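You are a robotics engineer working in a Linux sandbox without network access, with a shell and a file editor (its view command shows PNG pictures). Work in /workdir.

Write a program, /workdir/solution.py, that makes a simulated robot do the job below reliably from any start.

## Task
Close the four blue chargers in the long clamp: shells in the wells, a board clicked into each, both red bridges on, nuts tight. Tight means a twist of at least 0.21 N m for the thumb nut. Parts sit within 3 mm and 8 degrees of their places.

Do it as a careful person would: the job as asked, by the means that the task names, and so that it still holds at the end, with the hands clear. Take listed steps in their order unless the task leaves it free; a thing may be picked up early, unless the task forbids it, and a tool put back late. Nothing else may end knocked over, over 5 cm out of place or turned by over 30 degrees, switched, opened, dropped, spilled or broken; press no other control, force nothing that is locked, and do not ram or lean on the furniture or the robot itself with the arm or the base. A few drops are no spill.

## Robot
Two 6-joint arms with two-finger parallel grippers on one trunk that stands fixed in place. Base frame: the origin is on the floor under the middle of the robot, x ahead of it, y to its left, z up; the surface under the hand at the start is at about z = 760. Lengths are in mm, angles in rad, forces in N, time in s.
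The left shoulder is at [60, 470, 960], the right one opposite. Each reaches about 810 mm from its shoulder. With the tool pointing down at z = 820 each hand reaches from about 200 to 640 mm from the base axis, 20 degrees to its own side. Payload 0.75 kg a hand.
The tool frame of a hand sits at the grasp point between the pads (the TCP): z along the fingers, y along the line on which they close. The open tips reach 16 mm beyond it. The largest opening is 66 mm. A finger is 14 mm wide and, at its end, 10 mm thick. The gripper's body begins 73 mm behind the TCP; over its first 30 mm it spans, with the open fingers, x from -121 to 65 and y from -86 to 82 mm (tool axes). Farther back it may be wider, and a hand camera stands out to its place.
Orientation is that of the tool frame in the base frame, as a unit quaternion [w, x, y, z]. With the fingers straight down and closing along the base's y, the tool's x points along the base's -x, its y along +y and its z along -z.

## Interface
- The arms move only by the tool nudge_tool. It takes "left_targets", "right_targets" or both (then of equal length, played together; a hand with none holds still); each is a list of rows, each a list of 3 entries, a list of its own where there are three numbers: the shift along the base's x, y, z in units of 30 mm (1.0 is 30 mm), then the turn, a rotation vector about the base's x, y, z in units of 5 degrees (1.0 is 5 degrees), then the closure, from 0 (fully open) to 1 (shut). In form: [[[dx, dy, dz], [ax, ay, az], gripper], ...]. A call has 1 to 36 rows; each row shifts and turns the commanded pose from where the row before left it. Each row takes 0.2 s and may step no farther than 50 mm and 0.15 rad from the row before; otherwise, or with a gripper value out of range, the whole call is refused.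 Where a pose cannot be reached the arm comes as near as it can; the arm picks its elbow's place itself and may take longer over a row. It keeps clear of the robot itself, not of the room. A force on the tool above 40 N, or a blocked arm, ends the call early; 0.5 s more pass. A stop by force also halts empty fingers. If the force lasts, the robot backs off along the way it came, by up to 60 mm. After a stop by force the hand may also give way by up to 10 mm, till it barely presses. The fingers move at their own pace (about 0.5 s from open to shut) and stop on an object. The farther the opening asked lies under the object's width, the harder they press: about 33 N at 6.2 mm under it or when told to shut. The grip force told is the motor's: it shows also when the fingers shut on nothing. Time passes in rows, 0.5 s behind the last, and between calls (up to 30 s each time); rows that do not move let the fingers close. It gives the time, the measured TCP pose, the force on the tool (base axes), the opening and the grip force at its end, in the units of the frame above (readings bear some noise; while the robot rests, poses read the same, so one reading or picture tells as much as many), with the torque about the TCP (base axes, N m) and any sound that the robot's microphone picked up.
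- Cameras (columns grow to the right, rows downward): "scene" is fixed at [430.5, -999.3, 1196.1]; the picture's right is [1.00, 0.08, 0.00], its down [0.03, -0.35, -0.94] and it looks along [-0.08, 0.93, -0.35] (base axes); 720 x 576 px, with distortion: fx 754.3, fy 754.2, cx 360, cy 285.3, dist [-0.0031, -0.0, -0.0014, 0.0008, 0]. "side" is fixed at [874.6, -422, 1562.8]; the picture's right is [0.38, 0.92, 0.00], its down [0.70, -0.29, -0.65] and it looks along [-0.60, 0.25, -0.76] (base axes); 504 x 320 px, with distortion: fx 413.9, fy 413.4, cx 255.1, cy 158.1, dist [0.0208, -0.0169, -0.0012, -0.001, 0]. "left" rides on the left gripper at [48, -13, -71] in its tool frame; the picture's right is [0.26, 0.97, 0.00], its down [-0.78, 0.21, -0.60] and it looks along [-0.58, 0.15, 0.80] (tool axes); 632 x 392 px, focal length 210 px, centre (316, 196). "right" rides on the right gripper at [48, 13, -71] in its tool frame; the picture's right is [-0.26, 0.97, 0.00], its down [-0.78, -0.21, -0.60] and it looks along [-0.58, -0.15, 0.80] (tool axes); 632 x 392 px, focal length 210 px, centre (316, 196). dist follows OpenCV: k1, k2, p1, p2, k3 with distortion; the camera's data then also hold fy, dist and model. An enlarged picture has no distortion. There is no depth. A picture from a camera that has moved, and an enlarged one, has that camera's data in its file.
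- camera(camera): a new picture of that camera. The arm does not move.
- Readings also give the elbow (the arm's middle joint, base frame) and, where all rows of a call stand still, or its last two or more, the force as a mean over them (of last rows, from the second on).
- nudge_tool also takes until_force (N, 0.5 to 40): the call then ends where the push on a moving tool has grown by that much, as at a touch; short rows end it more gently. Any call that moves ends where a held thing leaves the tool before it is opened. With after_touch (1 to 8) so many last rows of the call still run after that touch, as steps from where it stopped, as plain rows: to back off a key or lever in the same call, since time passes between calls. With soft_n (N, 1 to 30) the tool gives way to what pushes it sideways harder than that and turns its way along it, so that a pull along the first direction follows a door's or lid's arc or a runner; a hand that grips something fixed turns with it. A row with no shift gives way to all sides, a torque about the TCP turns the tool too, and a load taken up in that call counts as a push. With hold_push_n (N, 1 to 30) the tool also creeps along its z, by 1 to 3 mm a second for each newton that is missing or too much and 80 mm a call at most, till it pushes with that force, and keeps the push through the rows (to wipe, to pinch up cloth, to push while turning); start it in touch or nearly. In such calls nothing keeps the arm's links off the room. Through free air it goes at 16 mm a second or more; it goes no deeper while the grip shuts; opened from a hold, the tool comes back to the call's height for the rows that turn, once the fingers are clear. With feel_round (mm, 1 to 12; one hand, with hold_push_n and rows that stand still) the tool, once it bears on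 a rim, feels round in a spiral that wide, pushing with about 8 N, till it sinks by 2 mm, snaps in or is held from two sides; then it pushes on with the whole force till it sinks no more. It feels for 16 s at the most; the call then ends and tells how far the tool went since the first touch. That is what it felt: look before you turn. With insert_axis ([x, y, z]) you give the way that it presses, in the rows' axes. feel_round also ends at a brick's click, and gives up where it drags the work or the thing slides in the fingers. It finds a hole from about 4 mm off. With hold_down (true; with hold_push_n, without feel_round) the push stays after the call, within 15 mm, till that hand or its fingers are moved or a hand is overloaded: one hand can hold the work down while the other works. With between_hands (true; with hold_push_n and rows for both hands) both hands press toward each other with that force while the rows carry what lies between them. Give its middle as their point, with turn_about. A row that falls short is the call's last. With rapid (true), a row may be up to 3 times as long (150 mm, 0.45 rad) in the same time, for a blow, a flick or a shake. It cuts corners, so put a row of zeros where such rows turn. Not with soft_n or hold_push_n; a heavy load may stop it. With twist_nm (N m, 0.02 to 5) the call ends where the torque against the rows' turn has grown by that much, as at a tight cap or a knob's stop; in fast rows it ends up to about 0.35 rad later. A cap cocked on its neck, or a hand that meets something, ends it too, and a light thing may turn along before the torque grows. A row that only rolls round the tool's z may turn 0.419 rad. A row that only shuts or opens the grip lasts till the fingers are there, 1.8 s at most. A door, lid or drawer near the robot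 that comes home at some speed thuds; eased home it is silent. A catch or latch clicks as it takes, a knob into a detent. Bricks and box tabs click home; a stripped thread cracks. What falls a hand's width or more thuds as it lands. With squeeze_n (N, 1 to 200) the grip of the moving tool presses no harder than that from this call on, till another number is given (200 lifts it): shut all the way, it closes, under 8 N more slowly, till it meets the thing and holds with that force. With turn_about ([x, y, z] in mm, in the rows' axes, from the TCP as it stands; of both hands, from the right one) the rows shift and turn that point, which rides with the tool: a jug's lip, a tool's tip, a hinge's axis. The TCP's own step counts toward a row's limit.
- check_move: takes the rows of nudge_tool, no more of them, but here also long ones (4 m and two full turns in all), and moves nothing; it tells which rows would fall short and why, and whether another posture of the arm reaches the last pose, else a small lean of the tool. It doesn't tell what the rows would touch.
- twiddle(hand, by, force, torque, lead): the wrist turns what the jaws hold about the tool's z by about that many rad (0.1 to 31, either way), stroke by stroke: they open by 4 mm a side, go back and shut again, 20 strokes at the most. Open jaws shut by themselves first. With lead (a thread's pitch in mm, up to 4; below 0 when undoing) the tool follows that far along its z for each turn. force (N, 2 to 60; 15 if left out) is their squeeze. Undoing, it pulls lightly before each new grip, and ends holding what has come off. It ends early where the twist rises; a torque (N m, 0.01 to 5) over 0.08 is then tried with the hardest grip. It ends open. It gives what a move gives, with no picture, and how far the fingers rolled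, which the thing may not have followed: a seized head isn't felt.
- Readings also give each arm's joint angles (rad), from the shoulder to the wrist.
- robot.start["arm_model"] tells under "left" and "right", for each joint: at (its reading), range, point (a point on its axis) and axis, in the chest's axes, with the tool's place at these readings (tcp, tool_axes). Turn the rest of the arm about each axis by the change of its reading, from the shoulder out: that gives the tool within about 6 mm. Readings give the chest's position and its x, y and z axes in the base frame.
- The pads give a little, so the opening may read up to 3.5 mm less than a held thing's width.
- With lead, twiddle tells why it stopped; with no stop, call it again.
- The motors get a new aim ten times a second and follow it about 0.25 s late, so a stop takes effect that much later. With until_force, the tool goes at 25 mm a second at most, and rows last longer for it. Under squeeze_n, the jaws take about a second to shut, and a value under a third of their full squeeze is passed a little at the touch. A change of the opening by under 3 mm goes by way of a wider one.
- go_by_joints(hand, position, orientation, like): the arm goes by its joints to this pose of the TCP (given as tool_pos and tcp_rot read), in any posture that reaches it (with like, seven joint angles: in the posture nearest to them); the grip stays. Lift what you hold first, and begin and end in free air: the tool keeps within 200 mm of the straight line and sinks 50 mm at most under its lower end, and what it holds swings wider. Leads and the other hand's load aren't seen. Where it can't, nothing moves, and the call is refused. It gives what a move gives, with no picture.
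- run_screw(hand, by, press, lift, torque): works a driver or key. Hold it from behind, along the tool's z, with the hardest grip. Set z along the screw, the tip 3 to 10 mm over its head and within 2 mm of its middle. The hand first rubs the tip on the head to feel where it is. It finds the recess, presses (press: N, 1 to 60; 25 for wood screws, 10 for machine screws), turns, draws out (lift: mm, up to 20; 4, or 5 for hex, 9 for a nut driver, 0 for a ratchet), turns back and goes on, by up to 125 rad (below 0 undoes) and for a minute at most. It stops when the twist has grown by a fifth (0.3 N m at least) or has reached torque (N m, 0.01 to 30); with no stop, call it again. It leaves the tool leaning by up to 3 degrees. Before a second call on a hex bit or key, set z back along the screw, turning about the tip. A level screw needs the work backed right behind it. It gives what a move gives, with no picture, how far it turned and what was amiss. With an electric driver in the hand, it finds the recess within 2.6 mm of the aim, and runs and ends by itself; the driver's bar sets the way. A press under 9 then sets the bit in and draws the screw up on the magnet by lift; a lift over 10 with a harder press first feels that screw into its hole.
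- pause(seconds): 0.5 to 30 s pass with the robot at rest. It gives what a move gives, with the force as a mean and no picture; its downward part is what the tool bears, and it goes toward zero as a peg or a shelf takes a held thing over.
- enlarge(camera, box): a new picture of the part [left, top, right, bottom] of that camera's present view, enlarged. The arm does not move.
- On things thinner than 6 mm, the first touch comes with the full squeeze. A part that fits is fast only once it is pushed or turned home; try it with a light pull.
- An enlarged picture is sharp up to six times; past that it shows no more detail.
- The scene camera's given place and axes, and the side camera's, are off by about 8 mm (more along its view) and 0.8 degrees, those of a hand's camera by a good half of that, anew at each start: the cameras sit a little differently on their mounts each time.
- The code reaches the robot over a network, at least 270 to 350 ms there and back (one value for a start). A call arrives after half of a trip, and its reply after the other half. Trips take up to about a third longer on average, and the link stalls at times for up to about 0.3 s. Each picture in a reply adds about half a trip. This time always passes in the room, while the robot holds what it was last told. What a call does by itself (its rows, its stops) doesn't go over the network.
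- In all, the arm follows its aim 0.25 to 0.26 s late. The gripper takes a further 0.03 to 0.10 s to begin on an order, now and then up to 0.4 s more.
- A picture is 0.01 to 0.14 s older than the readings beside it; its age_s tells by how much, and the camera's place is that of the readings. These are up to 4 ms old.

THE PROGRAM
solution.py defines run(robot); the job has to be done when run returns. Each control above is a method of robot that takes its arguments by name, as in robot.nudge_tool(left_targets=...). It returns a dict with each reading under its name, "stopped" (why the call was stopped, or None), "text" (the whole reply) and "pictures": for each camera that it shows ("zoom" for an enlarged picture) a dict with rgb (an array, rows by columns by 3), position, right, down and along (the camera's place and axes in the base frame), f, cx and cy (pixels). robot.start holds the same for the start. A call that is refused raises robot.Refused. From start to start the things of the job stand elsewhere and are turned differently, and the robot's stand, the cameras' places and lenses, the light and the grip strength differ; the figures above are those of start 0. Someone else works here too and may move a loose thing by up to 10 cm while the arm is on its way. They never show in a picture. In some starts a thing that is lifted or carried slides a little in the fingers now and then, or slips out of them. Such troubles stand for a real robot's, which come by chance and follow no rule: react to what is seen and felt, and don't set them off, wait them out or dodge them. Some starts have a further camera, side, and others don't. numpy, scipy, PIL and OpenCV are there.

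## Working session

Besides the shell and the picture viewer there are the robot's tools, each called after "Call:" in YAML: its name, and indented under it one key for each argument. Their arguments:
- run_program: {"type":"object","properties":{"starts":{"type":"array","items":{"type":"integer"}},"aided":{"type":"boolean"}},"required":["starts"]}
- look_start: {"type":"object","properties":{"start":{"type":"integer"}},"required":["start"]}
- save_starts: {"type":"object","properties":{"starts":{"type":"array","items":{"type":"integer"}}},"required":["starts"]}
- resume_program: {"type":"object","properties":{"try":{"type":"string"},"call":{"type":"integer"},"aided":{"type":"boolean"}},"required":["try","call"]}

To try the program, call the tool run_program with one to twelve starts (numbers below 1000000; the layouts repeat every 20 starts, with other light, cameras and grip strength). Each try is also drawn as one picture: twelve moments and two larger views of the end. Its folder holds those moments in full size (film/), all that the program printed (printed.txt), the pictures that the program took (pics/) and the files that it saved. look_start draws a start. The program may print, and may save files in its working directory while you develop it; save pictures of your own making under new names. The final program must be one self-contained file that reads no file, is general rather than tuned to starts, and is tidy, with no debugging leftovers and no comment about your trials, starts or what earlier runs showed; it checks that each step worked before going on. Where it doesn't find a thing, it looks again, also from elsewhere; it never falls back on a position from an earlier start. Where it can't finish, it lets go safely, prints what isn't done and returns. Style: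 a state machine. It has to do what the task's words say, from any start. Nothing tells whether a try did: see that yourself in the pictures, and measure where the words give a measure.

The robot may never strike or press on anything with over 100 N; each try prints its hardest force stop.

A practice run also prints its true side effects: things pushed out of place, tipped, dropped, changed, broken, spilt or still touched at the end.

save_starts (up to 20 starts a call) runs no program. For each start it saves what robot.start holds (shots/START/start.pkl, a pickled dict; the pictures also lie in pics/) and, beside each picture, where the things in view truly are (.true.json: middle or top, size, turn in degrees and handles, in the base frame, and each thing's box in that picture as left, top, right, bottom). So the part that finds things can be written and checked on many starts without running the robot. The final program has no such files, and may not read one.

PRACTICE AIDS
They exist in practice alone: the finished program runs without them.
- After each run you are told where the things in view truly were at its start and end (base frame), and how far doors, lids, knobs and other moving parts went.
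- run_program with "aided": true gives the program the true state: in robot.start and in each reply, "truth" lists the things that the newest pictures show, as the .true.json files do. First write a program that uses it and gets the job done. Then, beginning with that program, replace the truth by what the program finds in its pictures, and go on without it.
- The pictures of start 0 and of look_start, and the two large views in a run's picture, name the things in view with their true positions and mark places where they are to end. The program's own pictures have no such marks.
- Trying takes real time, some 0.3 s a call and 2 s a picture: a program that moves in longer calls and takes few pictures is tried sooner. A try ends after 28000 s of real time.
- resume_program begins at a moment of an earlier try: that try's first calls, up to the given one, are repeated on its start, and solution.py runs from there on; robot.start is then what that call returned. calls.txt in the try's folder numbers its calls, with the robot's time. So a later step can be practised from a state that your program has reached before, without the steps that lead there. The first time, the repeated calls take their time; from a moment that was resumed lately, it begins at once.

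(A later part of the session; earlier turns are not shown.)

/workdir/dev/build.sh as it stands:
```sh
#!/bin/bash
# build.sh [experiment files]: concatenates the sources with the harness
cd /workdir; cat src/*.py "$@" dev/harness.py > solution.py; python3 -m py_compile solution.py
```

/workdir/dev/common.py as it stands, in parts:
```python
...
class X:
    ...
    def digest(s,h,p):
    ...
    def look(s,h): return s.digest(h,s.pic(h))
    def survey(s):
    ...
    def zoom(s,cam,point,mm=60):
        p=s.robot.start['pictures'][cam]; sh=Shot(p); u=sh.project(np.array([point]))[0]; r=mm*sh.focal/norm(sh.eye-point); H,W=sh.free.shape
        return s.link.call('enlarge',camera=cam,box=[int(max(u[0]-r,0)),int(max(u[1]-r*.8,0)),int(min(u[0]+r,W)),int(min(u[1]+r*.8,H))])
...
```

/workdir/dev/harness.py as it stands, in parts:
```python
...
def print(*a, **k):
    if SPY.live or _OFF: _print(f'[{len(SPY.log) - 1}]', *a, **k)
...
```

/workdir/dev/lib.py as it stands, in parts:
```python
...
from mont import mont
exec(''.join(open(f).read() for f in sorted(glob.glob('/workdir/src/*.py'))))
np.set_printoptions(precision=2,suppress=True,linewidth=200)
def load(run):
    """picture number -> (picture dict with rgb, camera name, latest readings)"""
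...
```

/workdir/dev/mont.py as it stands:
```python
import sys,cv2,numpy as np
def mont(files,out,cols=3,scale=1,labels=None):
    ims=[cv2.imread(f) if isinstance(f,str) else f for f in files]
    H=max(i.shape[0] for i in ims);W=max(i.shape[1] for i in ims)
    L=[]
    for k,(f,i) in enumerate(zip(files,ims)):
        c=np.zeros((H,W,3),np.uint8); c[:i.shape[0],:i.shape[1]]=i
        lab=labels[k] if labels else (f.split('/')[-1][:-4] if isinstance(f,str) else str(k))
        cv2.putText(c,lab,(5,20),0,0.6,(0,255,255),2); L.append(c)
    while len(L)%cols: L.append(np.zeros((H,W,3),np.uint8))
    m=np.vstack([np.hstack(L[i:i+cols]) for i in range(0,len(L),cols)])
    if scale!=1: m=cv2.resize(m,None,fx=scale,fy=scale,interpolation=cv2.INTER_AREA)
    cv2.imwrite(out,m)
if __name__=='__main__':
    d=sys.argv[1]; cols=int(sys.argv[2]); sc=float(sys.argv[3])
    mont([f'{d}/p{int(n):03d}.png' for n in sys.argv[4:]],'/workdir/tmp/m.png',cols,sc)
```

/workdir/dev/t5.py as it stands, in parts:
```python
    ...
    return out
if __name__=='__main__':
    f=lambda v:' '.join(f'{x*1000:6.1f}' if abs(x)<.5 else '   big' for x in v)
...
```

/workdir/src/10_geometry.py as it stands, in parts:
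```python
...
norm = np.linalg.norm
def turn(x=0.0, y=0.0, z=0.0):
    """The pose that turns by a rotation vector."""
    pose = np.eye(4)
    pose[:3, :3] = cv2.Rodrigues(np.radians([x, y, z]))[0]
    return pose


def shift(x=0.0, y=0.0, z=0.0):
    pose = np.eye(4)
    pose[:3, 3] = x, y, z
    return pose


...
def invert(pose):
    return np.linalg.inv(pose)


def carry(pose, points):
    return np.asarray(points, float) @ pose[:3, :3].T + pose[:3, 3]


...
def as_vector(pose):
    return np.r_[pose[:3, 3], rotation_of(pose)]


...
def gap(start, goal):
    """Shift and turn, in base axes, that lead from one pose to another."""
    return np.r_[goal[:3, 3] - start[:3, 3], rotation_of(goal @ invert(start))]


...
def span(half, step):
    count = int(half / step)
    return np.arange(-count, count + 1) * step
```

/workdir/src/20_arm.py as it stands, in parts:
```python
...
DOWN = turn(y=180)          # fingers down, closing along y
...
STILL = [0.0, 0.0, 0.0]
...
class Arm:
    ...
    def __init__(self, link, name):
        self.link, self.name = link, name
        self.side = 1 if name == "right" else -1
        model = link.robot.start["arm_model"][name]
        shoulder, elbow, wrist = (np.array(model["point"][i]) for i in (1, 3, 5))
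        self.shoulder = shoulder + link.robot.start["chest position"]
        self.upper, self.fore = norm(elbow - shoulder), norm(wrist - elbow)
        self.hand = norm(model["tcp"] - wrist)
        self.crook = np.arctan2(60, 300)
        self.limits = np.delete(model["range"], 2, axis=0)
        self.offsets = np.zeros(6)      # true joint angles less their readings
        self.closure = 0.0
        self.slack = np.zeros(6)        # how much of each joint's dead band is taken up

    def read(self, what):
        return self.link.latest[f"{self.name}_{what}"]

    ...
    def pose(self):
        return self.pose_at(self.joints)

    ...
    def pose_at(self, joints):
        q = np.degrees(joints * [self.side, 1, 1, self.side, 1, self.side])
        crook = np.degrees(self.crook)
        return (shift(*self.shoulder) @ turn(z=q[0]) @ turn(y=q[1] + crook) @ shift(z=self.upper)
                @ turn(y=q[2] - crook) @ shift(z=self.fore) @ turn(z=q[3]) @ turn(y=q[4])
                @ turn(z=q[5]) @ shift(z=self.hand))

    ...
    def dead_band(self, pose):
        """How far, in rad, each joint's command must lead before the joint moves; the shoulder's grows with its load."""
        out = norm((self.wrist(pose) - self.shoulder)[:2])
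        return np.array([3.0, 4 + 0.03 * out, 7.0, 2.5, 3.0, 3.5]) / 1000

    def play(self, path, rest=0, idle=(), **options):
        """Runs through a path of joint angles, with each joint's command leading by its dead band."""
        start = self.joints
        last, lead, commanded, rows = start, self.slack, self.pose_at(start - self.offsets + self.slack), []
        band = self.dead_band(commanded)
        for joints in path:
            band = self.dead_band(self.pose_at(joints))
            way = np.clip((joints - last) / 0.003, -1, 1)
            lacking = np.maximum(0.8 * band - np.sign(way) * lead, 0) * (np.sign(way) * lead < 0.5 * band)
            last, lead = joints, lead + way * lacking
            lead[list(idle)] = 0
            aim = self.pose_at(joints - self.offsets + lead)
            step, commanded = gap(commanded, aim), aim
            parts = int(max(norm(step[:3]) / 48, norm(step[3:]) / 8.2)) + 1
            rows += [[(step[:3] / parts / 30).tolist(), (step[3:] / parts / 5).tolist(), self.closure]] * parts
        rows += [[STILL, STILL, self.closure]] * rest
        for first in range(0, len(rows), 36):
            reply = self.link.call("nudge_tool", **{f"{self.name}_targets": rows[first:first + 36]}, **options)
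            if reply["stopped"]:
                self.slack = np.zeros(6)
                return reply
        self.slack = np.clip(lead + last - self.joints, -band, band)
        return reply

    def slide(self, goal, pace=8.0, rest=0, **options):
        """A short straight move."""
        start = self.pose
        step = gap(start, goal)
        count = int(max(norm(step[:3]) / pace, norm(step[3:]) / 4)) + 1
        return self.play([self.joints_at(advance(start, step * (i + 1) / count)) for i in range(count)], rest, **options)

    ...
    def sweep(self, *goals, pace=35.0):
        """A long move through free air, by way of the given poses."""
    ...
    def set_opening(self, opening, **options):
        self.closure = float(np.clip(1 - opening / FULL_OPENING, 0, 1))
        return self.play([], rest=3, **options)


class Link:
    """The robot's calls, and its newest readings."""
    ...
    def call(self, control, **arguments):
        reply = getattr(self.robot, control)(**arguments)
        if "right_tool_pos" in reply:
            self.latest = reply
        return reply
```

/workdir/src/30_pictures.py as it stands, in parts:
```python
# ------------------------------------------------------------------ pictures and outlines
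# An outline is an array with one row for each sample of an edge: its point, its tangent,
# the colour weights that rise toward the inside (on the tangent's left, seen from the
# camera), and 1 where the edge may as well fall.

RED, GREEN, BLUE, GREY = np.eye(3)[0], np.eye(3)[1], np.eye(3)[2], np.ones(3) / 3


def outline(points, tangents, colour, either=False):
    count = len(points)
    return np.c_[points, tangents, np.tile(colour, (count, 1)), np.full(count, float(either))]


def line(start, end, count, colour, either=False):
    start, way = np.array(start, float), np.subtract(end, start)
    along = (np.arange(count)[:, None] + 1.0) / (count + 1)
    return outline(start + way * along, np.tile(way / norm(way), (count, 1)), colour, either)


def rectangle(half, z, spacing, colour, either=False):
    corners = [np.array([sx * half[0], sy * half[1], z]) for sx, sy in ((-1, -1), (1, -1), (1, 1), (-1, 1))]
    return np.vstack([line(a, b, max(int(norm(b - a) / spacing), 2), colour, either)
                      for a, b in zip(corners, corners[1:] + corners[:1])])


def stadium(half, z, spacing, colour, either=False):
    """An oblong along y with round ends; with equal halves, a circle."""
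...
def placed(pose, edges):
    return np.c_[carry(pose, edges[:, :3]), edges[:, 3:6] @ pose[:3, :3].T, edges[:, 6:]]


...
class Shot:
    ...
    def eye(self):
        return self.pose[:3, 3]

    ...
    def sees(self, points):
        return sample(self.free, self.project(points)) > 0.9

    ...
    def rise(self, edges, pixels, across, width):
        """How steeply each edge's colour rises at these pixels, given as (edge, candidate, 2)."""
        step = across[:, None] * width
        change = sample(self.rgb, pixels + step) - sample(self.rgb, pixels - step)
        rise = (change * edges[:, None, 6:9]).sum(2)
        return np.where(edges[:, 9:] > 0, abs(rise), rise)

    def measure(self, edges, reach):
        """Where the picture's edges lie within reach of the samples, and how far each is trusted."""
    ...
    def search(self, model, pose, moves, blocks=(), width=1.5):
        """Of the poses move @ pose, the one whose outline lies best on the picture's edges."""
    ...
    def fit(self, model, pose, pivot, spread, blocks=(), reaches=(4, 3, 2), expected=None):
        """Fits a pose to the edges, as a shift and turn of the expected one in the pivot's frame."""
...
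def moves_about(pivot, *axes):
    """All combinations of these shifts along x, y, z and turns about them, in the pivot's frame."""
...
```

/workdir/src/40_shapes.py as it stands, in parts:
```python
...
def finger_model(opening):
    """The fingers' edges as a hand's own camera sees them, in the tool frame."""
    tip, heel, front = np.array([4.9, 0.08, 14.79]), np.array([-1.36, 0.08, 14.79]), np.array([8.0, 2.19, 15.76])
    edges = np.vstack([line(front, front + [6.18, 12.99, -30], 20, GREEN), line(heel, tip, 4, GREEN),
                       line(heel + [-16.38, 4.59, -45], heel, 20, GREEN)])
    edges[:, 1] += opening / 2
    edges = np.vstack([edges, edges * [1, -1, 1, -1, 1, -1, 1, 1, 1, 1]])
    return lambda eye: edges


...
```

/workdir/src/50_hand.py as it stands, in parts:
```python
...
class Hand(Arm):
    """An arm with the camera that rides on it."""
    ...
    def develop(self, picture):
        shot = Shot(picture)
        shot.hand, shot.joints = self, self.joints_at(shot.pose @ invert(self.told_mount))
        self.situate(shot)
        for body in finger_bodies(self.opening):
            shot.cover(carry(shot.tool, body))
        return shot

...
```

View /workdir/tmp/m.png

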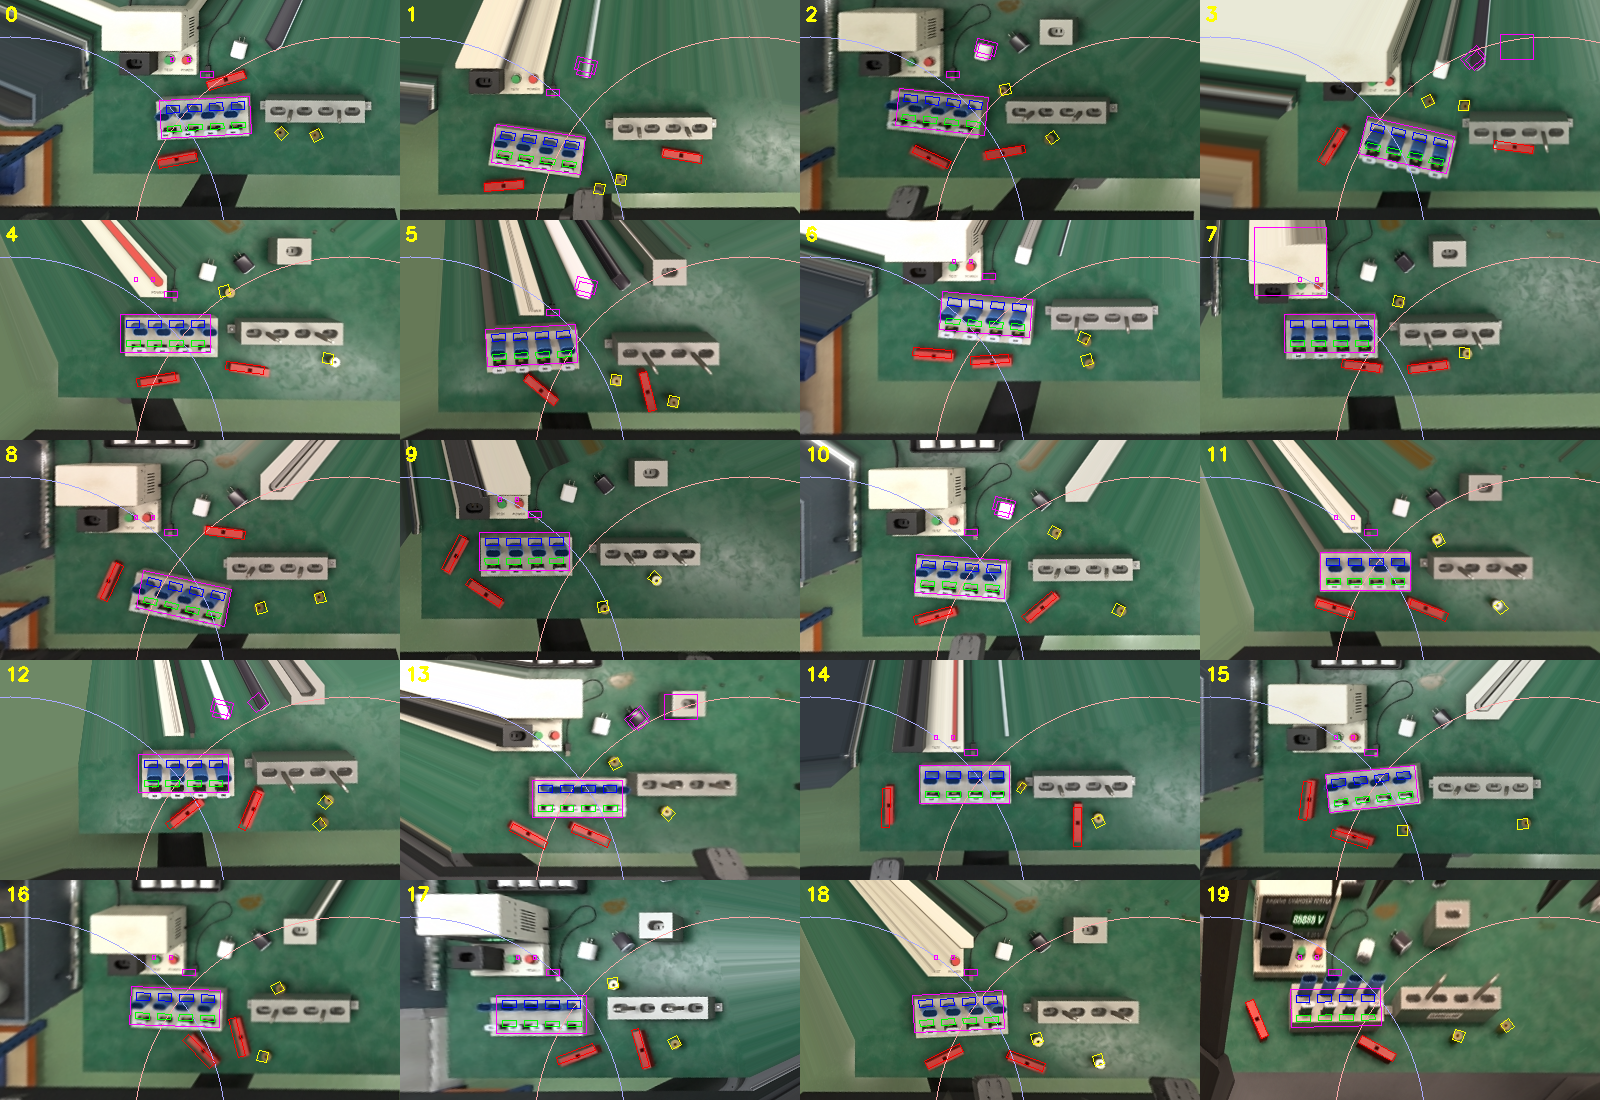

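```bash
cd /workdir; cat > dev/e12.py <<'EOF'
def main(robot):
    x=X(robot); x.survey(); R=x.R; A=x.A
    T=robot.start['truth']; nuts=sorted([t for t in T if 'nut' in t['name']],key=lambda t:-t['centre'][1]); print(nuts)
    for t in nuts:
        x.zoom('scene',t['centre'],45)
        if 'side' in robot.start['pictures']: x.zoom('side',t['centre'],45)
    for t in nuts:
        R.sweep(shift(z=120)@shift(*t['centre'])@turn(z=-90)@DOWN); R.set_opening(44); x.look(R)
    R.sweep(shift(z=45)@shift(*t['centre'])@turn(z=-90)@DOWN); x.look(R); x.link.call('enlarge',camera='right',box=[230,70,410,182])
EOF
dev/build.sh dev/common.py dev/e12.py
```

```text
(no output)
```

Call:
run_program:
  starts: [14]
  aided: true

```text
start 14: the program ran to its end; ended at 32 s after 21 calls; force stops 0; side effects: none; picture: runs/015_start14/film.png
truly, at the start (base frame, mm): blue shell middle [440.0, 134.0, 793.0], turned -90.0 degrees; blue shell middle [441.0, 74.0, 793.0], turned -90.0 degrees; blue shell middle [441.0, 14.0, 793.0], turned -90.0 degrees; blue shell middle [441.0, -46.0, 793.0], turned -90.0 degrees; red bridge middle [349.0, 261.0, 767.0], turned 179.0 degrees; red bridge middle [297.0, -271.0, 767.0], turned 179.0 degrees; tested board middle [386.0, 133.0, 791.0], turned -89.0 degrees; tested board middle [387.0, 73.0, 791.0], turned -89.0 degrees; tested board middle [387.0, 13.0, 791.0], turned -89.0 degrees; tested board middle [387.0, -47.0, 791.0], turned -89.0 degrees; thumb nut middle [405.0, -115.0, 771.0], turned -126.0 degrees; thumb nut middle [311.0, -329.0, 768.0], turned -151.0 degrees; grey kit tray middle [414.0, 43.0, 774.0], turned -90.0 degrees; test button middle [544.0, 122.0, 787.0], slid to -0.0 (shut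 0.0, open 3.0); tester power button middle [544.0, 75.0, 787.0], slid to -0.0 (shut 0.0, open 3.0); usb test plug middle [503.0, 25.0, 764.0], turned -90.0 degrees
truly, at the end (base frame, mm): blue shell middle [440.0, 134.0, 793.0], turned -90.0 degrees; blue shell middle [441.0, 74.0, 793.0], turned -90.0 degrees; blue shell middle [441.0, 14.0, 793.0], turned -90.0 degrees; blue shell middle [441.0, -46.0, 793.0], turned -90.0 degrees; red bridge middle [349.0, 261.0, 767.0], turned 179.0 degrees; red bridge middle [297.0, -271.0, 767.0], turned 179.0 degrees; tested board middle [386.0, 133.0, 791.0], turned -89.0 degrees; tested board middle [387.0, 73.0, 791.0], turned -89.0 degrees; tested board middle [387.0, 13.0, 791.0], turned -89.0 degrees; tested board middle [387.0, -47.0, 791.0], turned -89.0 degrees; thumb nut middle [405.0, -115.0, 771.0], turned -126.0 degrees; thumb nut middle [311.0, -329.0, 768.0], turned -151.0 degrees; closing jig middle [630.0, -280.0, 781.0], turned -90.0 degrees; fitted charger board middle [591.0, -166.0, 770.0], turned -50.0 degrees; charger middle [600.0, -158.0, 770.0], turned -50.0 degrees; screw tub middle [490.0, 500.0, 888.0], turned -90.0 degrees
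truly, parts that move: test button slides from 0 (shut) to 3 (open) mm: -0 at the start, -0 to -0 on the way, -0 at the end; tester power button slides from 0 (shut) to 3 (open) mm: -0 at the start, -0 to -0 on the way, -0 at the end
[2] p003.png tg 0.94/273 m3 [-0.12  0.05 -2.77  3.01 -2.91 -0.  ]
[2] p005.png
[8] p002.png
[8] p006.png cg 0.98/260 m0 [ 0.02 -0.    1.02  1.05 -1.77  0.  ]
[8] p007.png cl 0.99/252 m0 [ 0.31 -2.84 -1.18  0.35  0.11  0.09] tg 1.00/254 m1 [ 5.3  12.11 -0.32  0.26 -0.29  1.85]
[8] p008.png cl 1.00/219 m1 [-0.79  1.04  0.43 -0.26  0.41  0.03]
[8] [[  -0.57    0.      0.37   -0.53    1.29    0.68]
 [  -1.01   -1.4     5.94    0.      0.06    0.09]
 [  -0.72   -0.28    0.03    3.78   -0.26    1.17]
 [  -0.34    3.48    0.8    -0.14    0.04   -0.1 ]
 [ 407.14 -284.65   -0.16  411.66   38.83    0.3 ]]
[8] [{'name': 'thumb nut', 'centre': [405.0, -115.0, 771.0], 'size': [28.0, 28.0, 16.0], 'yaw': -126.0, 'tilt': 21, 'foot_top_z': [756.0, 785.0]}, {'name': 'thumb nut', 'centre': [311.0, -329.0, 768.0], 'size': [28.0, 28.0, 16.0], 'yaw': -151.0, 'tilt': 0, 'foot_top_z': [760.0, 776.0]}]
[15] p013.png cl 0.95/225 m0 [ 0.97  0.24 -0.29  0.01  0.07  0.04]
[18] p014.png cl 0.96/70 m1 [-1.26  1.2  -0.18  0.02  0.21 -0.1 ]
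[20] p015.png
real time 36 calls 21 pics 16
```

```bash
cd /workdir; python3 dev/mont.py runs/015_start14 3 .7 9 10 11 13 15 16
```

```text
(no output)
```

View /workdir/tmp/m.png

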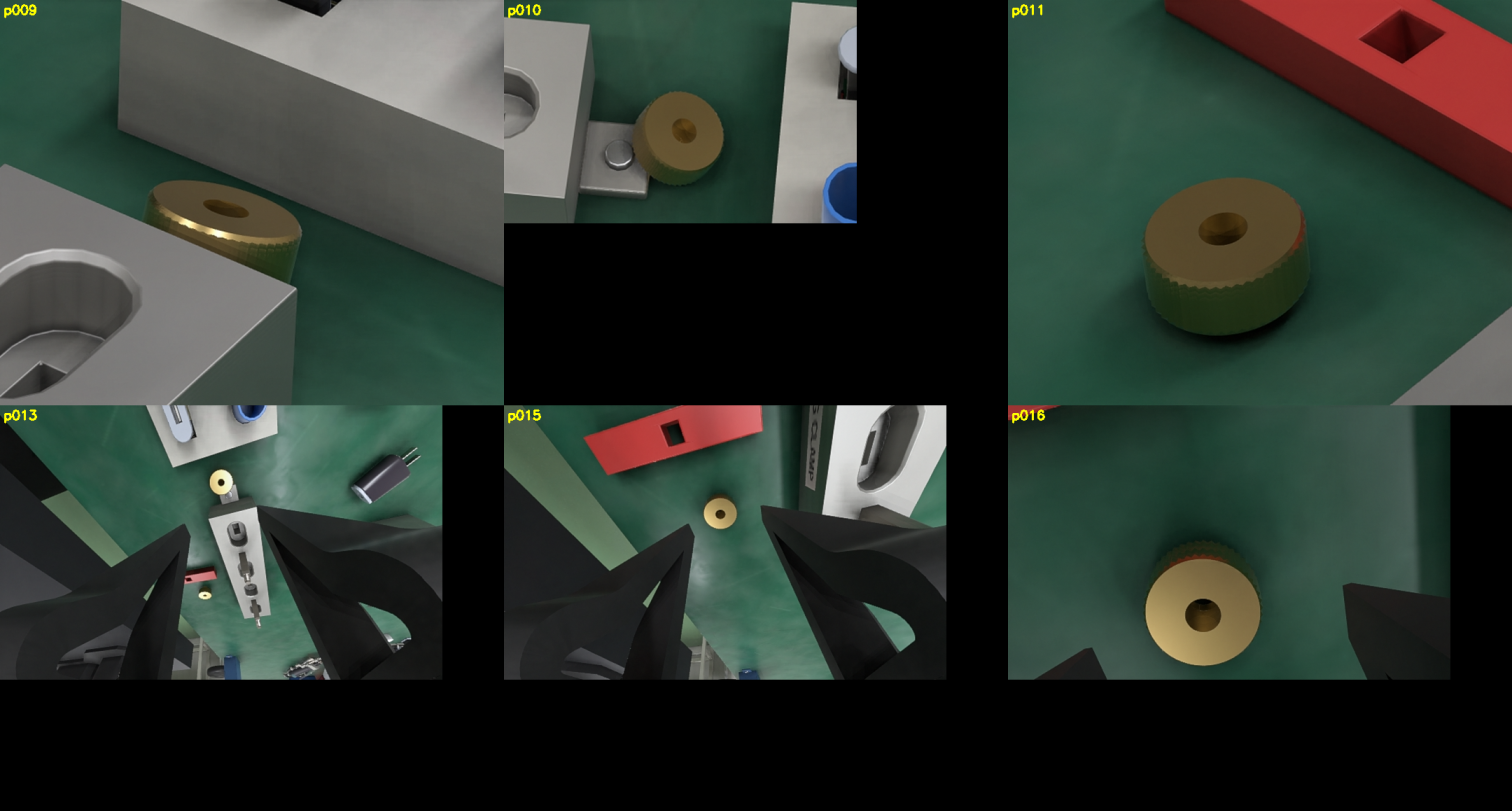

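```bash
cd /workdir; cat > dev/e13.py <<'EOF'
def steer2(h,goal,point,gain,mode):
    joints,here=h.joints,h.pose@point
    miss=gap(here,goal)*[gain,gain,1,gain,gain,gain]
    slopes=np.transpose([gap(here,h.pose_at(joints+.001*u)@point) for u in np.eye(6)])
    plain=np.linalg.solve(slopes,[0,0,miss[2],0,0,0])[2]
    el=0 if mode=='A' else np.clip(np.linalg.solve(slopes,miss)[2],*sorted([0,1.6*plain]))
    rest=miss-slopes[:,2]*el
    w=1/np.array([.3,.3,.5,2,2,.7]); used=np.array([1,abs(miss[2])>.3,0,1,1,1],bool); ch=np.zeros(6); ch[2]=el
    if not used[1]: w[2]=0
    ch[used]=np.linalg.lstsq(slopes[:,used]*w[:,None],rest*w,rcond=None)[0]
    n=3 if mode=='C' else 1
    return h.play([joints+ch/1000*(i+1)/n for i in range(n)],idle=[2] if mode=='A' else [])
def main(robot):
    link=Link(robot); R=Hand(link,'right'); pt=shift(3,0,42)
    for pos in((470,-130,880),(420,-400,880)):
        goal=shift(*pos)@turn(z=-90)@DOWN@pt; rad=np.array(pos[:2])-R.shoulder[:2]; rad/=norm(rad); B=np.array([rad,[-rad[1],rad[0]]])
        for mode,gain in(('A',.6),('B',.6),('B',.35),('C',.6)):
            E=[]
            for rep in range(2):
                R.sweep(shift(z=90)@goal@invert(pt)); R.slide(shift(z=36)@goal@invert(pt),pace=12)
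                for i in range(12):
                    z=-gap(R.pose@pt,goal)[2]
                    steer2(R,shift(z=z-3)@goal,pt,gain,mode); e=-gap(R.pose@pt,goal); E.append([*(B@e[:2]),e[2]-z,norm(e[3:5]),e[5]])
            E=np.array(E).reshape(2,12,5); D=E[:,3:].reshape(-1,5)
            print(pos,mode,gain,'rms',np.sqrt((D**2).mean(0))[[0,1,3]],'dz',D[:,2].mean().round(1),D[:,2].std().round(1),'rad',E[0,:,0].round(1))
EOF
dev/build.sh dev/e13.py
```

```text
(no output)
```

Call:
run_program:
  starts: [12,5]

```text
start 12: the program ran to its end; ended at 289 s after 224 calls; force stops 0; side effects: none; picture: runs/016_start12/film.png
truly, at the start (base frame, mm): blue shell middle [472.0, 80.0, 793.0], turned -90.0 degrees; blue shell middle [472.0, 20.0, 793.0], turned -90.0 degrees; blue shell middle [472.0, -40.0, 793.0], turned -90.0 degrees; blue shell middle [472.0, -100.0, 793.0], turned -90.0 degrees; red bridge middle [331.0, -9.0, 767.0], turned 129.0 degrees; red bridge middle [340.0, -194.0, 767.0], turned 157.0 degrees; tested board middle [418.0, 80.0, 791.0], turned -90.0 degrees; tested board middle [418.0, 20.0, 791.0], turned -90.0 degrees; tested board middle [418.0, -40.0, 791.0], turned -90.0 degrees; tested board middle [418.0, -100.0, 791.0], turned -90.0 degrees; thumb nut middle [302.0, -388.0, 768.0], turned 41.0 degrees; thumb nut middle [364.0, -403.0, 768.0], turned -41.0 degrees; grey kit tray middle [445.0, -10.0, 774.0], turned -90.0 degrees; fitted charger board middle [617.0, -114.0, 770.0], turned -105.0 degrees; fitted charger board middle [641.0, -216.0, 770.0], turned -50.0 degrees; charger middle [628.0, -117.0, 770.0], turned -105.0 degrees
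truly, at the end (base frame, mm): blue shell middle [472.0, 80.0, 793.0], turned -90.0 degrees; blue shell middle [472.0, 20.0, 793.0], turned -90.0 degrees; blue shell middle [472.0, -40.0, 793.0], turned -90.0 degrees; blue shell middle [472.0, -100.0, 793.0], turned -90.0 degrees; red bridge middle [331.0, -9.0, 767.0], turned 129.0 degrees; red bridge middle [340.0, -194.0, 767.0], turned 157.0 degrees; tested board middle [418.0, 80.0, 791.0], turned -90.0 degrees; tested board middle [418.0, 20.0, 791.0], turned -90.0 degrees; tested board middle [418.0, -40.0, 791.0], turned -90.0 degrees; tested board middle [418.0, -100.0, 791.0], turned -90.0 degrees; thumb nut middle [302.0, -388.0, 768.0], turned 41.0 degrees; thumb nut middle [364.0, -403.0, 768.0], turned -41.0 degrees; closing jig middle [680.0, -330.0, 781.0], turned -90.0 degrees; fitted charger board middle [641.0, -216.0, 770.0], turned -50.0 degrees; charger middle [650.0, -208.0, 770.0], turned -50.0 degrees; grey kit tray middle [445.0, -10.0, 774.0], turned -90.0 degrees
[28] (470, -130, 880) A 0.6 rms [2.68 0.4  3.07] dz -5.8 4.2 rad [-2.2 -1.8 -4.  -3.8 -2.  -4.3 -4.7 -2.8 -4.5 -3.6 -3.4 -1.3]
[56] (470, -130, 880) B 0.6 rms [1.39 0.73 0.34] dz -3.6 1.3 rad [-0.5  0.5  0.2 -0.3 -0.7  0.9 -0.2 -0.7 -0.9 -1.2 -0.9 -0.7]
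[84] (470, -130, 880) B 0.35 rms [1.95 0.63 0.35] dz -4.0 1.0 rad [-0.9 -0.1 -0.2 -0.3 -0.9 -3.  -2.2 -0.4 -0.5 -0.3 -1.6 -1.1]
[112] (470, -130, 880) C 0.6 rms [1.33 0.76 0.28] dz -3.9 1.3 rad [-2.5 -2.5 -0.5  0.8  0.9  0.1  0.6 -0.9 -0.7 -2.8 -1.2 -1.2]
[140] (420, -400, 880) A 0.6 rms [2.09 0.47 1.28] dz -3.9 1.0 rad [-2.5  0.2 -0.2  1.2  0.  -0.8 -0.7 -1.4 -0.8 -0.  -0.7 -0.1]
[168] (420, -400, 880) B 0.6 rms [1.52 0.5  0.18] dz -3.8 0.6 rad [ 0.6  1.8  1.4  0.2 -0.2 -1.4 -1.4 -1.5 -1.8 -0.7 -2.4 -1.4]
[196] (420, -400, 880) B 0.35 rms [1.42 0.58 0.21] dz -3.8 0.4 rad [-1.7 -0.6 -0.6 -0.3 -1.1 -0.8 -1.  -0.3 -1.5 -2.5 -1.9 -3. ]
[224] (420, -400, 880) C 0.6 rms [1.05 0.27 0.22] dz -3.7 0.7 rad [ 0.6  1.3 -0.1  0.2  0.1  0.3 -0.7  0.   0.3 -0.1 -0.2 -0.4]
real time 195 calls 224 pics 4

start 5: the program ran to its end; ended at 281 s after 224 calls; force stops 0; side effects: none; picture: runs/016_start5/film.png
truly, at the start (base frame, mm): blue shell middle [434.0, 226.0, 793.0], turned -87.0 degrees; blue shell middle [436.0, 166.0, 793.0], turned -87.0 degrees; blue shell middle [439.0, 106.0, 793.0], turned -87.0 degrees; blue shell middle [442.0, 46.0, 793.0], turned -87.0 degrees; red bridge middle [287.0, 108.0, 767.0], turned -130.0 degrees; red bridge middle [284.0, -188.0, 767.0], turned -166.0 degrees; tested board middle [380.0, 223.0, 791.0], turned -87.0 degrees; tested board middle [383.0, 163.0, 791.0], turned -87.0 degrees; tested board middle [385.0, 103.0, 791.0], turned -87.0 degrees; tested board middle [388.0, 43.0, 791.0], turned -87.0 degrees; thumb nut middle [316.0, -101.0, 768.0], turned -7.0 degrees; thumb nut middle [256.0, -260.0, 768.0], turned -99.0 degrees; grey kit tray middle [411.0, 134.0, 774.0], turned -87.0 degrees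; fitted charger board middle [567.0, -14.0, 770.0], turned -105.0 degrees; usb test plug middle [503.0, 75.0, 764.0], turned -90.0 degrees; charger middle [578.0, -17.0, 770.0], turned -105.0 degrees
truly, at the end (base frame, mm): blue shell middle [434.0, 226.0, 793.0], turned -87.0 degrees; blue shell middle [436.0, 166.0, 793.0], turned -87.0 degrees; blue shell middle [439.0, 106.0, 793.0], turned -87.0 degrees; blue shell middle [442.0, 46.0, 793.0], turned -87.0 degrees; red bridge middle [287.0, 108.0, 767.0], turned -130.0 degrees; red bridge middle [284.0, -188.0, 767.0], turned -166.0 degrees; tested board middle [380.0, 223.0, 791.0], turned -87.0 degrees; tested board middle [383.0, 163.0, 791.0], turned -87.0 degrees; tested board middle [385.0, 103.0, 791.0], turned -87.0 degrees; tested board middle [388.0, 43.0, 791.0], turned -87.0 degrees; thumb nut middle [316.0, -101.0, 768.0], turned -7.0 degrees; thumb nut middle [256.0, -260.0, 768.0], turned -99.0 degrees; closing jig middle [630.0, -230.0, 781.0], turned -90.0 degrees; grey kit tray middle [411.0, 134.0, 774.0], turned -87.0 degrees; test button middle [544.0, 172.0, 787.0], slid to -0.0 (shut 0.0, open 3.0); fitted charger board middle [591.0, -116.0, 770.0], turned -50.0 degrees
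truly, parts that move: test button slides from 0 (shut) to 3 (open) mm: -0 at the start, -0 to -0 on the way, -0 at the end; tester power button slides from 0 (shut) to 3 (open) mm: -0 at the start, -0 to -0 on the way, -0 at the end
[28] (470, -130, 880) A 0.6 rms [1.53 0.38 2.59] dz -5.7 2.7 rad [-1.4 -0.1  0.3 -0.1 -2.3 -1.5 -3.4 -1.7 -1.2 -1.5 -1.5 -2.6]
[56] (470, -130, 880) B 0.6 rms [1.28 0.52 0.36] dz -2.9 1.3 rad [-2.8 -3.9 -2.1  2.4  0.6 -1.4 -2.5 -2.2  1.1  0.9  0.7  1.1]
[84] (470, -130, 880) B 0.35 rms [2.63 0.69 0.41] dz -4.1 1.0 rad [-4.6 -5.2 -5.3 -4.8 -3.7 -1.5 -1.1 -1.8 -1.3 -3.1 -4.1 -3.8]
[112] (470, -130, 880) C 0.6 rms [1.9  0.35 0.4 ] dz -4.0 1.7 rad [-0.6 -1.5 -1.9 -3.1 -3.2 -1.1 -0.8 -0.6  0.1  0.8 -2.3 -3.4]
[140] (420, -400, 880) A 0.6 rms [1.08 0.54 1.18] dz -4.0 0.6 rad [-2.3 -0.6 -0.1 -0.5 -0.7 -1.2 -0.4 -1.  -1.  -1.6 -1.8 -2.1]
[168] (420, -400, 880) B 0.6 rms [1.84 0.69 0.3 ] dz -3.9 0.7 rad [-0.4 -0.8  0.5 -0.3 -0.9 -1.3 -1.7 -1.6 -1.2 -2.4 -2.1 -1.1]
[196] (420, -400, 880) B 0.35 rms [2.09 0.72 0.3 ] dz -3.7 0.6 rad [-0.9 -1.3 -1.7 -1.9 -2.5 -1.6 -2.4 -2.8 -2.9 -3.2 -3.8 -1.7]
[224] (420, -400, 880) C 0.6 rms [0.49 0.31 0.21] dz -3.3 0.5 rad [-0.1 -0.4 -0.4 -0.5 -0.4  0.2 -0.3 -0.5 -0.9 -0.8 -0.4 -0.5]
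real time 187 calls 224 pics 4
```

```bash
cd /workdir; python3 - <<'EOF'
s=open('src/20_arm.py').read()
old=s[s.index("    def play(self"):s.index("    def slide(self")]
new='''    def play(self, path, rest=0, **options):
        """Runs through a path of joint angles; the command of a joint that turns back first crosses its dead band."""
        last, rows = self.joints, []
        commanded = self.pose_at(last - self.offsets + self.lead)
        for joints in path:
            way = np.clip((joints - last) / 0.002, -1, 1)
            self.lead = self.lead + abs(way) * (np.sign(way) * self.dead_band(self.pose_at(joints)) - self.lead)
            aim = self.pose_at(joints - self.offsets + self.lead)
            step, commanded, last = gap(commanded, aim), aim, joints
            parts = int(max(norm(step[:3]) / 48, norm(step[3:]) / 8.2)) + 1
            rows += [[(step[:3] / parts / 30).tolist(), (step[3:] / parts / 5).tolist(), self.closure]] * parts
        rows += [[STILL, STILL, self.closure]] * rest
        for first in range(0, len(rows), 36):
            reply = self.link.call("nudge_tool", **{f"{self.name}_targets": rows[first:first + 36]}, **options)
            if reply["stopped"]:
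                self.lead = np.zeros(6)
                break
        return reply

'''
s=s.replace(old,new).replace("self.slack = np.zeros(6)        # how much of each joint's dead band is taken up","self.lead = np.zeros(6)         # how far each joint's command is ahead of the joint")
s=s.replace("np.array([3.0, 4 + 0.03 * out, 7.0, 2.5, 3.0, 3.5])","np.array([3.0, 3 + 0.026 * out, 7.0, 2.5, 3.0, 3.5])")
open('src/20_arm.py','w').write(s)
s=open('dev/e13.py').read()
s=s.replace(",idle=[2] if mode=='A' else [])",",rest=2 if mode=='D' else 0)").replace("(('A',.6),('B',.6),('B',.35),('C',.6))","(('B',.6),('C',.6),('C',.35),('D',.6))")
open('dev/e13.py','w').write(s)
EOF
dev/build.sh dev/e13.py
```

```text
(no output)
```

Call:
run_program:
  starts: [12]

```text
start 12: the program ran to its end; ended at 327 s after 224 calls; force stops 0; side effects: none; picture: runs/017_start12/film.png
truly, at the start (base frame, mm): blue shell middle [472.0, 80.0, 793.0], turned -90.0 degrees; blue shell middle [472.0, 20.0, 793.0], turned -90.0 degrees; blue shell middle [472.0, -40.0, 793.0], turned -90.0 degrees; blue shell middle [472.0, -100.0, 793.0], turned -90.0 degrees; red bridge middle [331.0, -9.0, 767.0], turned 129.0 degrees; red bridge middle [340.0, -194.0, 767.0], turned 157.0 degrees; tested board middle [418.0, 80.0, 791.0], turned -90.0 degrees; tested board middle [418.0, 20.0, 791.0], turned -90.0 degrees; tested board middle [418.0, -40.0, 791.0], turned -90.0 degrees; tested board middle [418.0, -100.0, 791.0], turned -90.0 degrees; thumb nut middle [302.0, -388.0, 768.0], turned 41.0 degrees; thumb nut middle [364.0, -403.0, 768.0], turned -41.0 degrees; grey kit tray middle [445.0, -10.0, 774.0], turned -90.0 degrees; fitted charger board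 middle [617.0, -114.0, 770.0], turned -105.0 degrees; fitted charger board middle [641.0, -216.0, 770.0], turned -50.0 degrees; charger middle [628.0, -117.0, 770.0], turned -105.0 degrees
truly, at the end (base frame, mm): blue shell middle [472.0, 80.0, 793.0], turned -90.0 degrees; blue shell middle [472.0, 20.0, 793.0], turned -90.0 degrees; blue shell middle [472.0, -40.0, 793.0], turned -90.0 degrees; blue shell middle [472.0, -100.0, 793.0], turned -90.0 degrees; red bridge middle [331.0, -9.0, 767.0], turned 129.0 degrees; red bridge middle [340.0, -194.0, 767.0], turned 157.0 degrees; tested board middle [418.0, 80.0, 791.0], turned -90.0 degrees; tested board middle [418.0, 20.0, 791.0], turned -90.0 degrees; tested board middle [418.0, -40.0, 791.0], turned -90.0 degrees; tested board middle [418.0, -100.0, 791.0], turned -90.0 degrees; thumb nut middle [302.0, -388.0, 768.0], turned 41.0 degrees; thumb nut middle [364.0, -403.0, 768.0], turned -41.0 degrees; closing jig middle [680.0, -330.0, 781.0], turned -90.0 degrees; fitted charger board middle [641.0, -216.0, 770.0], turned -50.0 degrees; charger middle [650.0, -208.0, 770.0], turned -50.0 degrees; grey kit tray middle [445.0, -10.0, 774.0], turned -90.0 degrees
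[28] (470, -130, 880) B 0.6 rms [1.14 0.76 0.32] dz -2.5 1.6 rad [-0.1 -1.4 -2.5 -2.3 -0.9  0.9  0.3  0.4  0.1  0.4  1.  -0.5]
[56] (470, -130, 880) C 0.6 rms [0.83 0.58 0.28] dz -3.0 1.7 rad [-2.1 -0.1 -0.3  0.3 -0.8  0.7  0.9 -1.4 -0.6  0.7 -0.2 -0.4]
[84] (470, -130, 880) C 0.35 rms [0.73 0.45 0.27] dz -2.4 1.4 rad [-0.4 -0.1 -2.2 -1.4  0.4 -0.2 -0.8 -0.5  1.   0.3 -0.8 -1.3]
[112] (470, -130, 880) D 0.6 rms [0.89 0.57 0.31] dz -2.6 1.8 rad [-2.1 -1.6 -1.   1.7  0.4  0.2 -0.2 -0.7 -0.2 -0.3 -0.7 -0.5]
[140] (420, -400, 880) B 0.6 rms [0.63 0.71 0.21] dz -3.0 0.8 rad [-1.9 -1.1  1.3  0.6  0.4  0.6  0.1 -0.6 -0.6 -0.2  0.2 -0.1]
[168] (420, -400, 880) C 0.6 rms [0.8  0.63 0.3 ] dz -3.1 0.9 rad [ 0.  -0.1 -0.4 -0.8  0.2  0.1 -0.9  1.2 -0.3 -0.4  0.3 -1. ]
[196] (420, -400, 880) C 0.35 rms [0.48 0.46 0.14] dz -3.0 1.0 rad [-2.  -0.7 -0.9 -0.   0.3  0.4  0.6  0.6 -0.1 -0.2 -0.3 -0.8]
[224] (420, -400, 880) D 0.6 rms [0.9  0.6  0.26] dz -3.1 0.9 rad [-0.1  0.2 -0.4 -0.5 -0.6 -0.1  0.3 -0.2 -0.1 -0.5 -0.1  0.4]
real time 200 calls 224 pics 4
```

```bash
cd /workdir; python3 - <<'EOF'
s=open('src/30_pictures.py').read()
s=s.replace("""        rise = (change * edges[:, None, 6:9]).sum(2)
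        return np.where(edges[:, 9:] > 0, abs(rise), rise)
""","""        colours = edges[:, None, 6:]
        return np.where(colours.any(2), (change * colours).sum(2), norm(change, axis=2) / 2)
""")
s=s.replace("""# An outline is an array with one row for each sample of an edge: its point, its tangent,
# the colour weights that rise toward the inside (on the tangent's left, seen from the
# camera), and 1 where the edge may as well fall.

RED, GREEN, BLUE, GREY = np.eye(3)[0], np.eye(3)[1], np.eye(3)[2], np.ones(3) / 3


def outline(points, tangents, colour, either=False):
    count = len(points)
    return np.c_[points, tangents, np.tile(colour, (count, 1)), np.full(count, float(either))]
""","""# An outline is an array with one row for each sample of an edge: its point, its tangent, and
# the mix of colours that rises toward the inside (on the tangent's left, seen from the camera).

RED, GREEN, BLUE = np.eye(3)
ANY_CHANGE = np.zeros(3)


def outline(points, tangents, colour):
    return np.c_[points, tangents, np.tile(colour, (len(points), 1))]
""").replace(", either=False","").replace(", either)",")")
open('src/30_pictures.py','w').write(s)
s=open('src/40_shapes.py').read().replace("[1, -1, 1, -1, 1, -1, 1, 1, 1, 1]","[1, -1, 1, -1, 1, -1, 1, 1, 1]"); open('src/40_shapes.py','w').write(s)
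EOF
cat > dev/replay.py <<'EOF'
import sys,pickle
def replay(run,files,n=None):
    """runs a program offline against a run's log; returns its globals"""
    import glob
    g={'_OFF':1,'__name__':'offline'}
    exec(''.join(open(f).read() for f in sorted(glob.glob('/workdir/src/*.py'))+files+['/workdir/dev/harness.py']),g)
    g['REPLAY']=(run,n or 10**6)
    class R: Refused=Exception; start=None
    g['run'](R()); return g
EOF
cat > dev/t9.py <<'EOF'
from lib import *
from replay import replay
open('/workdir/tmp/x.py','w').write("def main(robot):\n    global x\n    x=X(robot); x.survey()\n")
g=replay('015_start14',['/workdir/dev/common.py','/workdir/tmp/x.py']); x=g['x']; P=load('015_start14')
ims=[]
for k in (13,14,15,16):
    x.link.latest=P[k][2]; s=x.digest(x.R,P[k][0]) if k<16 else x.R.develop(P[k][0])
    if k<14: continue
    p0=shift(309,-333,776)
    m=lambda e:stadium((13.2,13.2),0,2,RED-.6*BLUE)
    p=s.search(m,p0,moves_about(p0,span(10,.7),span(10,.7),[0],[0],[0],[0]),width=1.5*s.focal/210)
    for r,col in((13.2,RED-.6*BLUE),(4.2,-RED)):
        R=np.array([4,3,2])*(1 if k<16 else 2)
        f=s.fit(lambda e:stadium((r,r),0,r/7,col),p,p,[3,3,30,.01,.01,.01],reaches=R); d=s.eye[2]-f.pose[2,3]; c=s.eye+(f.pose[:3,3]-s.eye)*(s.eye[2]-776)/d
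        rr=r*(s.eye[2]-776)/d; f2=s.fit(lambda e:stadium((rr,rr),0,r/7,col),shift(*c),shift(*c),[3,3,30,10,10,.01],reaches=R[1:])
        print(k,'nut',f.support,'radius',rr,c,as_vector(f2.pose))
    if k<16:
        p0=shift(295,-275,775)@turn(z=89); m=lambda e:rectangle((10.8,53.8),0,3,(RED-GREEN)/2)
        p=s.search(m,p0,moves_about(p0,span(10,1),span(10,1),[0],[0],[0],span(3,1))); f=s.fit(m,p,p,[3,3,.01,.01,.01,3]); print('bridge',f.support,as_vector(f.pose))
        for half,col in(((10.8,53.8),RED),((5,5),-RED)):
            e=rectangle(half,0,1.5,col); E=placed(f.pose,e); found,across,trust=s.measure(E,3)
            rays=np.c_[(found-s.centre)/s.focal,np.ones(len(found))]@s.pose[:3,:3].T; pts=carry(invert(f.pose),s.eye+rays*((775-s.eye[2])/rays[:,2:]))
            ok=(trust>.5)&s.sees(E[:,:3]); print('  ',[round(float(np.median(pts[ok&(abs(e[:,a]-sg*half[a])<1e-6),a])),2) for a in(0,1) for sg in(-1,1)])
EOF
cd dev; python3 t9.py 2>&1 | tail -22
```

```text
[8] p008.png cl 1.00/219 m1 [-0.79  1.04  0.43 -0.26  0.41  0.03]
[8] [[  -0.57    0.      0.37   -0.53    1.29    0.68]
 [  -1.01   -1.4     5.94    0.      0.06    0.09]
 [  -0.72   -0.28    0.03    3.78   -0.26    1.17]
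 [  -0.34    3.48    0.8    -0.14    0.04   -0.1 ]
 [ 407.14 -284.65   -0.16  411.66   38.83    0.3 ]]
real time 7 calls 8 pics 8
[8] p013.png cl 0.95/225 m0 [ 0.97  0.24 -0.29  0.01  0.07  0.04]
[8] p014.png cl 0.96/70 m1 [-1.26  1.2  -0.18  0.02  0.21 -0.1 ]
14 nut 1.0 radius 13.439001793087517 [ 307.08 -331.83  776.  ] [ 307.07 -331.85  775.88   -0.66   -0.04   -0.  ]
14 nut 1.0 radius 3.925283180074891 [ 307.02 -331.9   776.  ] [ 306.79 -332.79  772.83    1.35   -0.16    0.  ]
bridge 0.9879518072289156 [ 293.79 -273.63  775.      0.      0.     88.18]
   [-11.24, 10.89, -53.77, 54.24]
   [-5.61, 5.42, -5.39, 5.66]
[8] p015.png
15 nut 1.0 radius 13.421997214192045 [ 306.61 -331.86  776.  ] [ 306.6  -331.89  775.92   -0.2     0.24    0.  ]
15 nut 1.0 radius 4.015717072985733 [ 306.65 -331.85  776.  ] [ 306.54 -332.22  775.15   -0.06    0.74   -0.  ]
bridge 0.9242424242424242 [ 293.27 -273.91  775.      0.      0.     87.98]
   [-10.94, 10.97, -53.82, 53.91]
   [-5.39, 5.8, -5.6, 5.62]
16 nut 0.9244943576388889 radius 13.310463583551575 [ 306.62 -331.88  776.  ] [ 306.62 -331.88  776.05    0.19    0.2     0.  ]
16 nut 1.0 radius 4.171407892866944 [ 306.63 -331.89  776.  ] [ 306.64 -331.85  776.1     0.27   -0.1     0.  ]
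```

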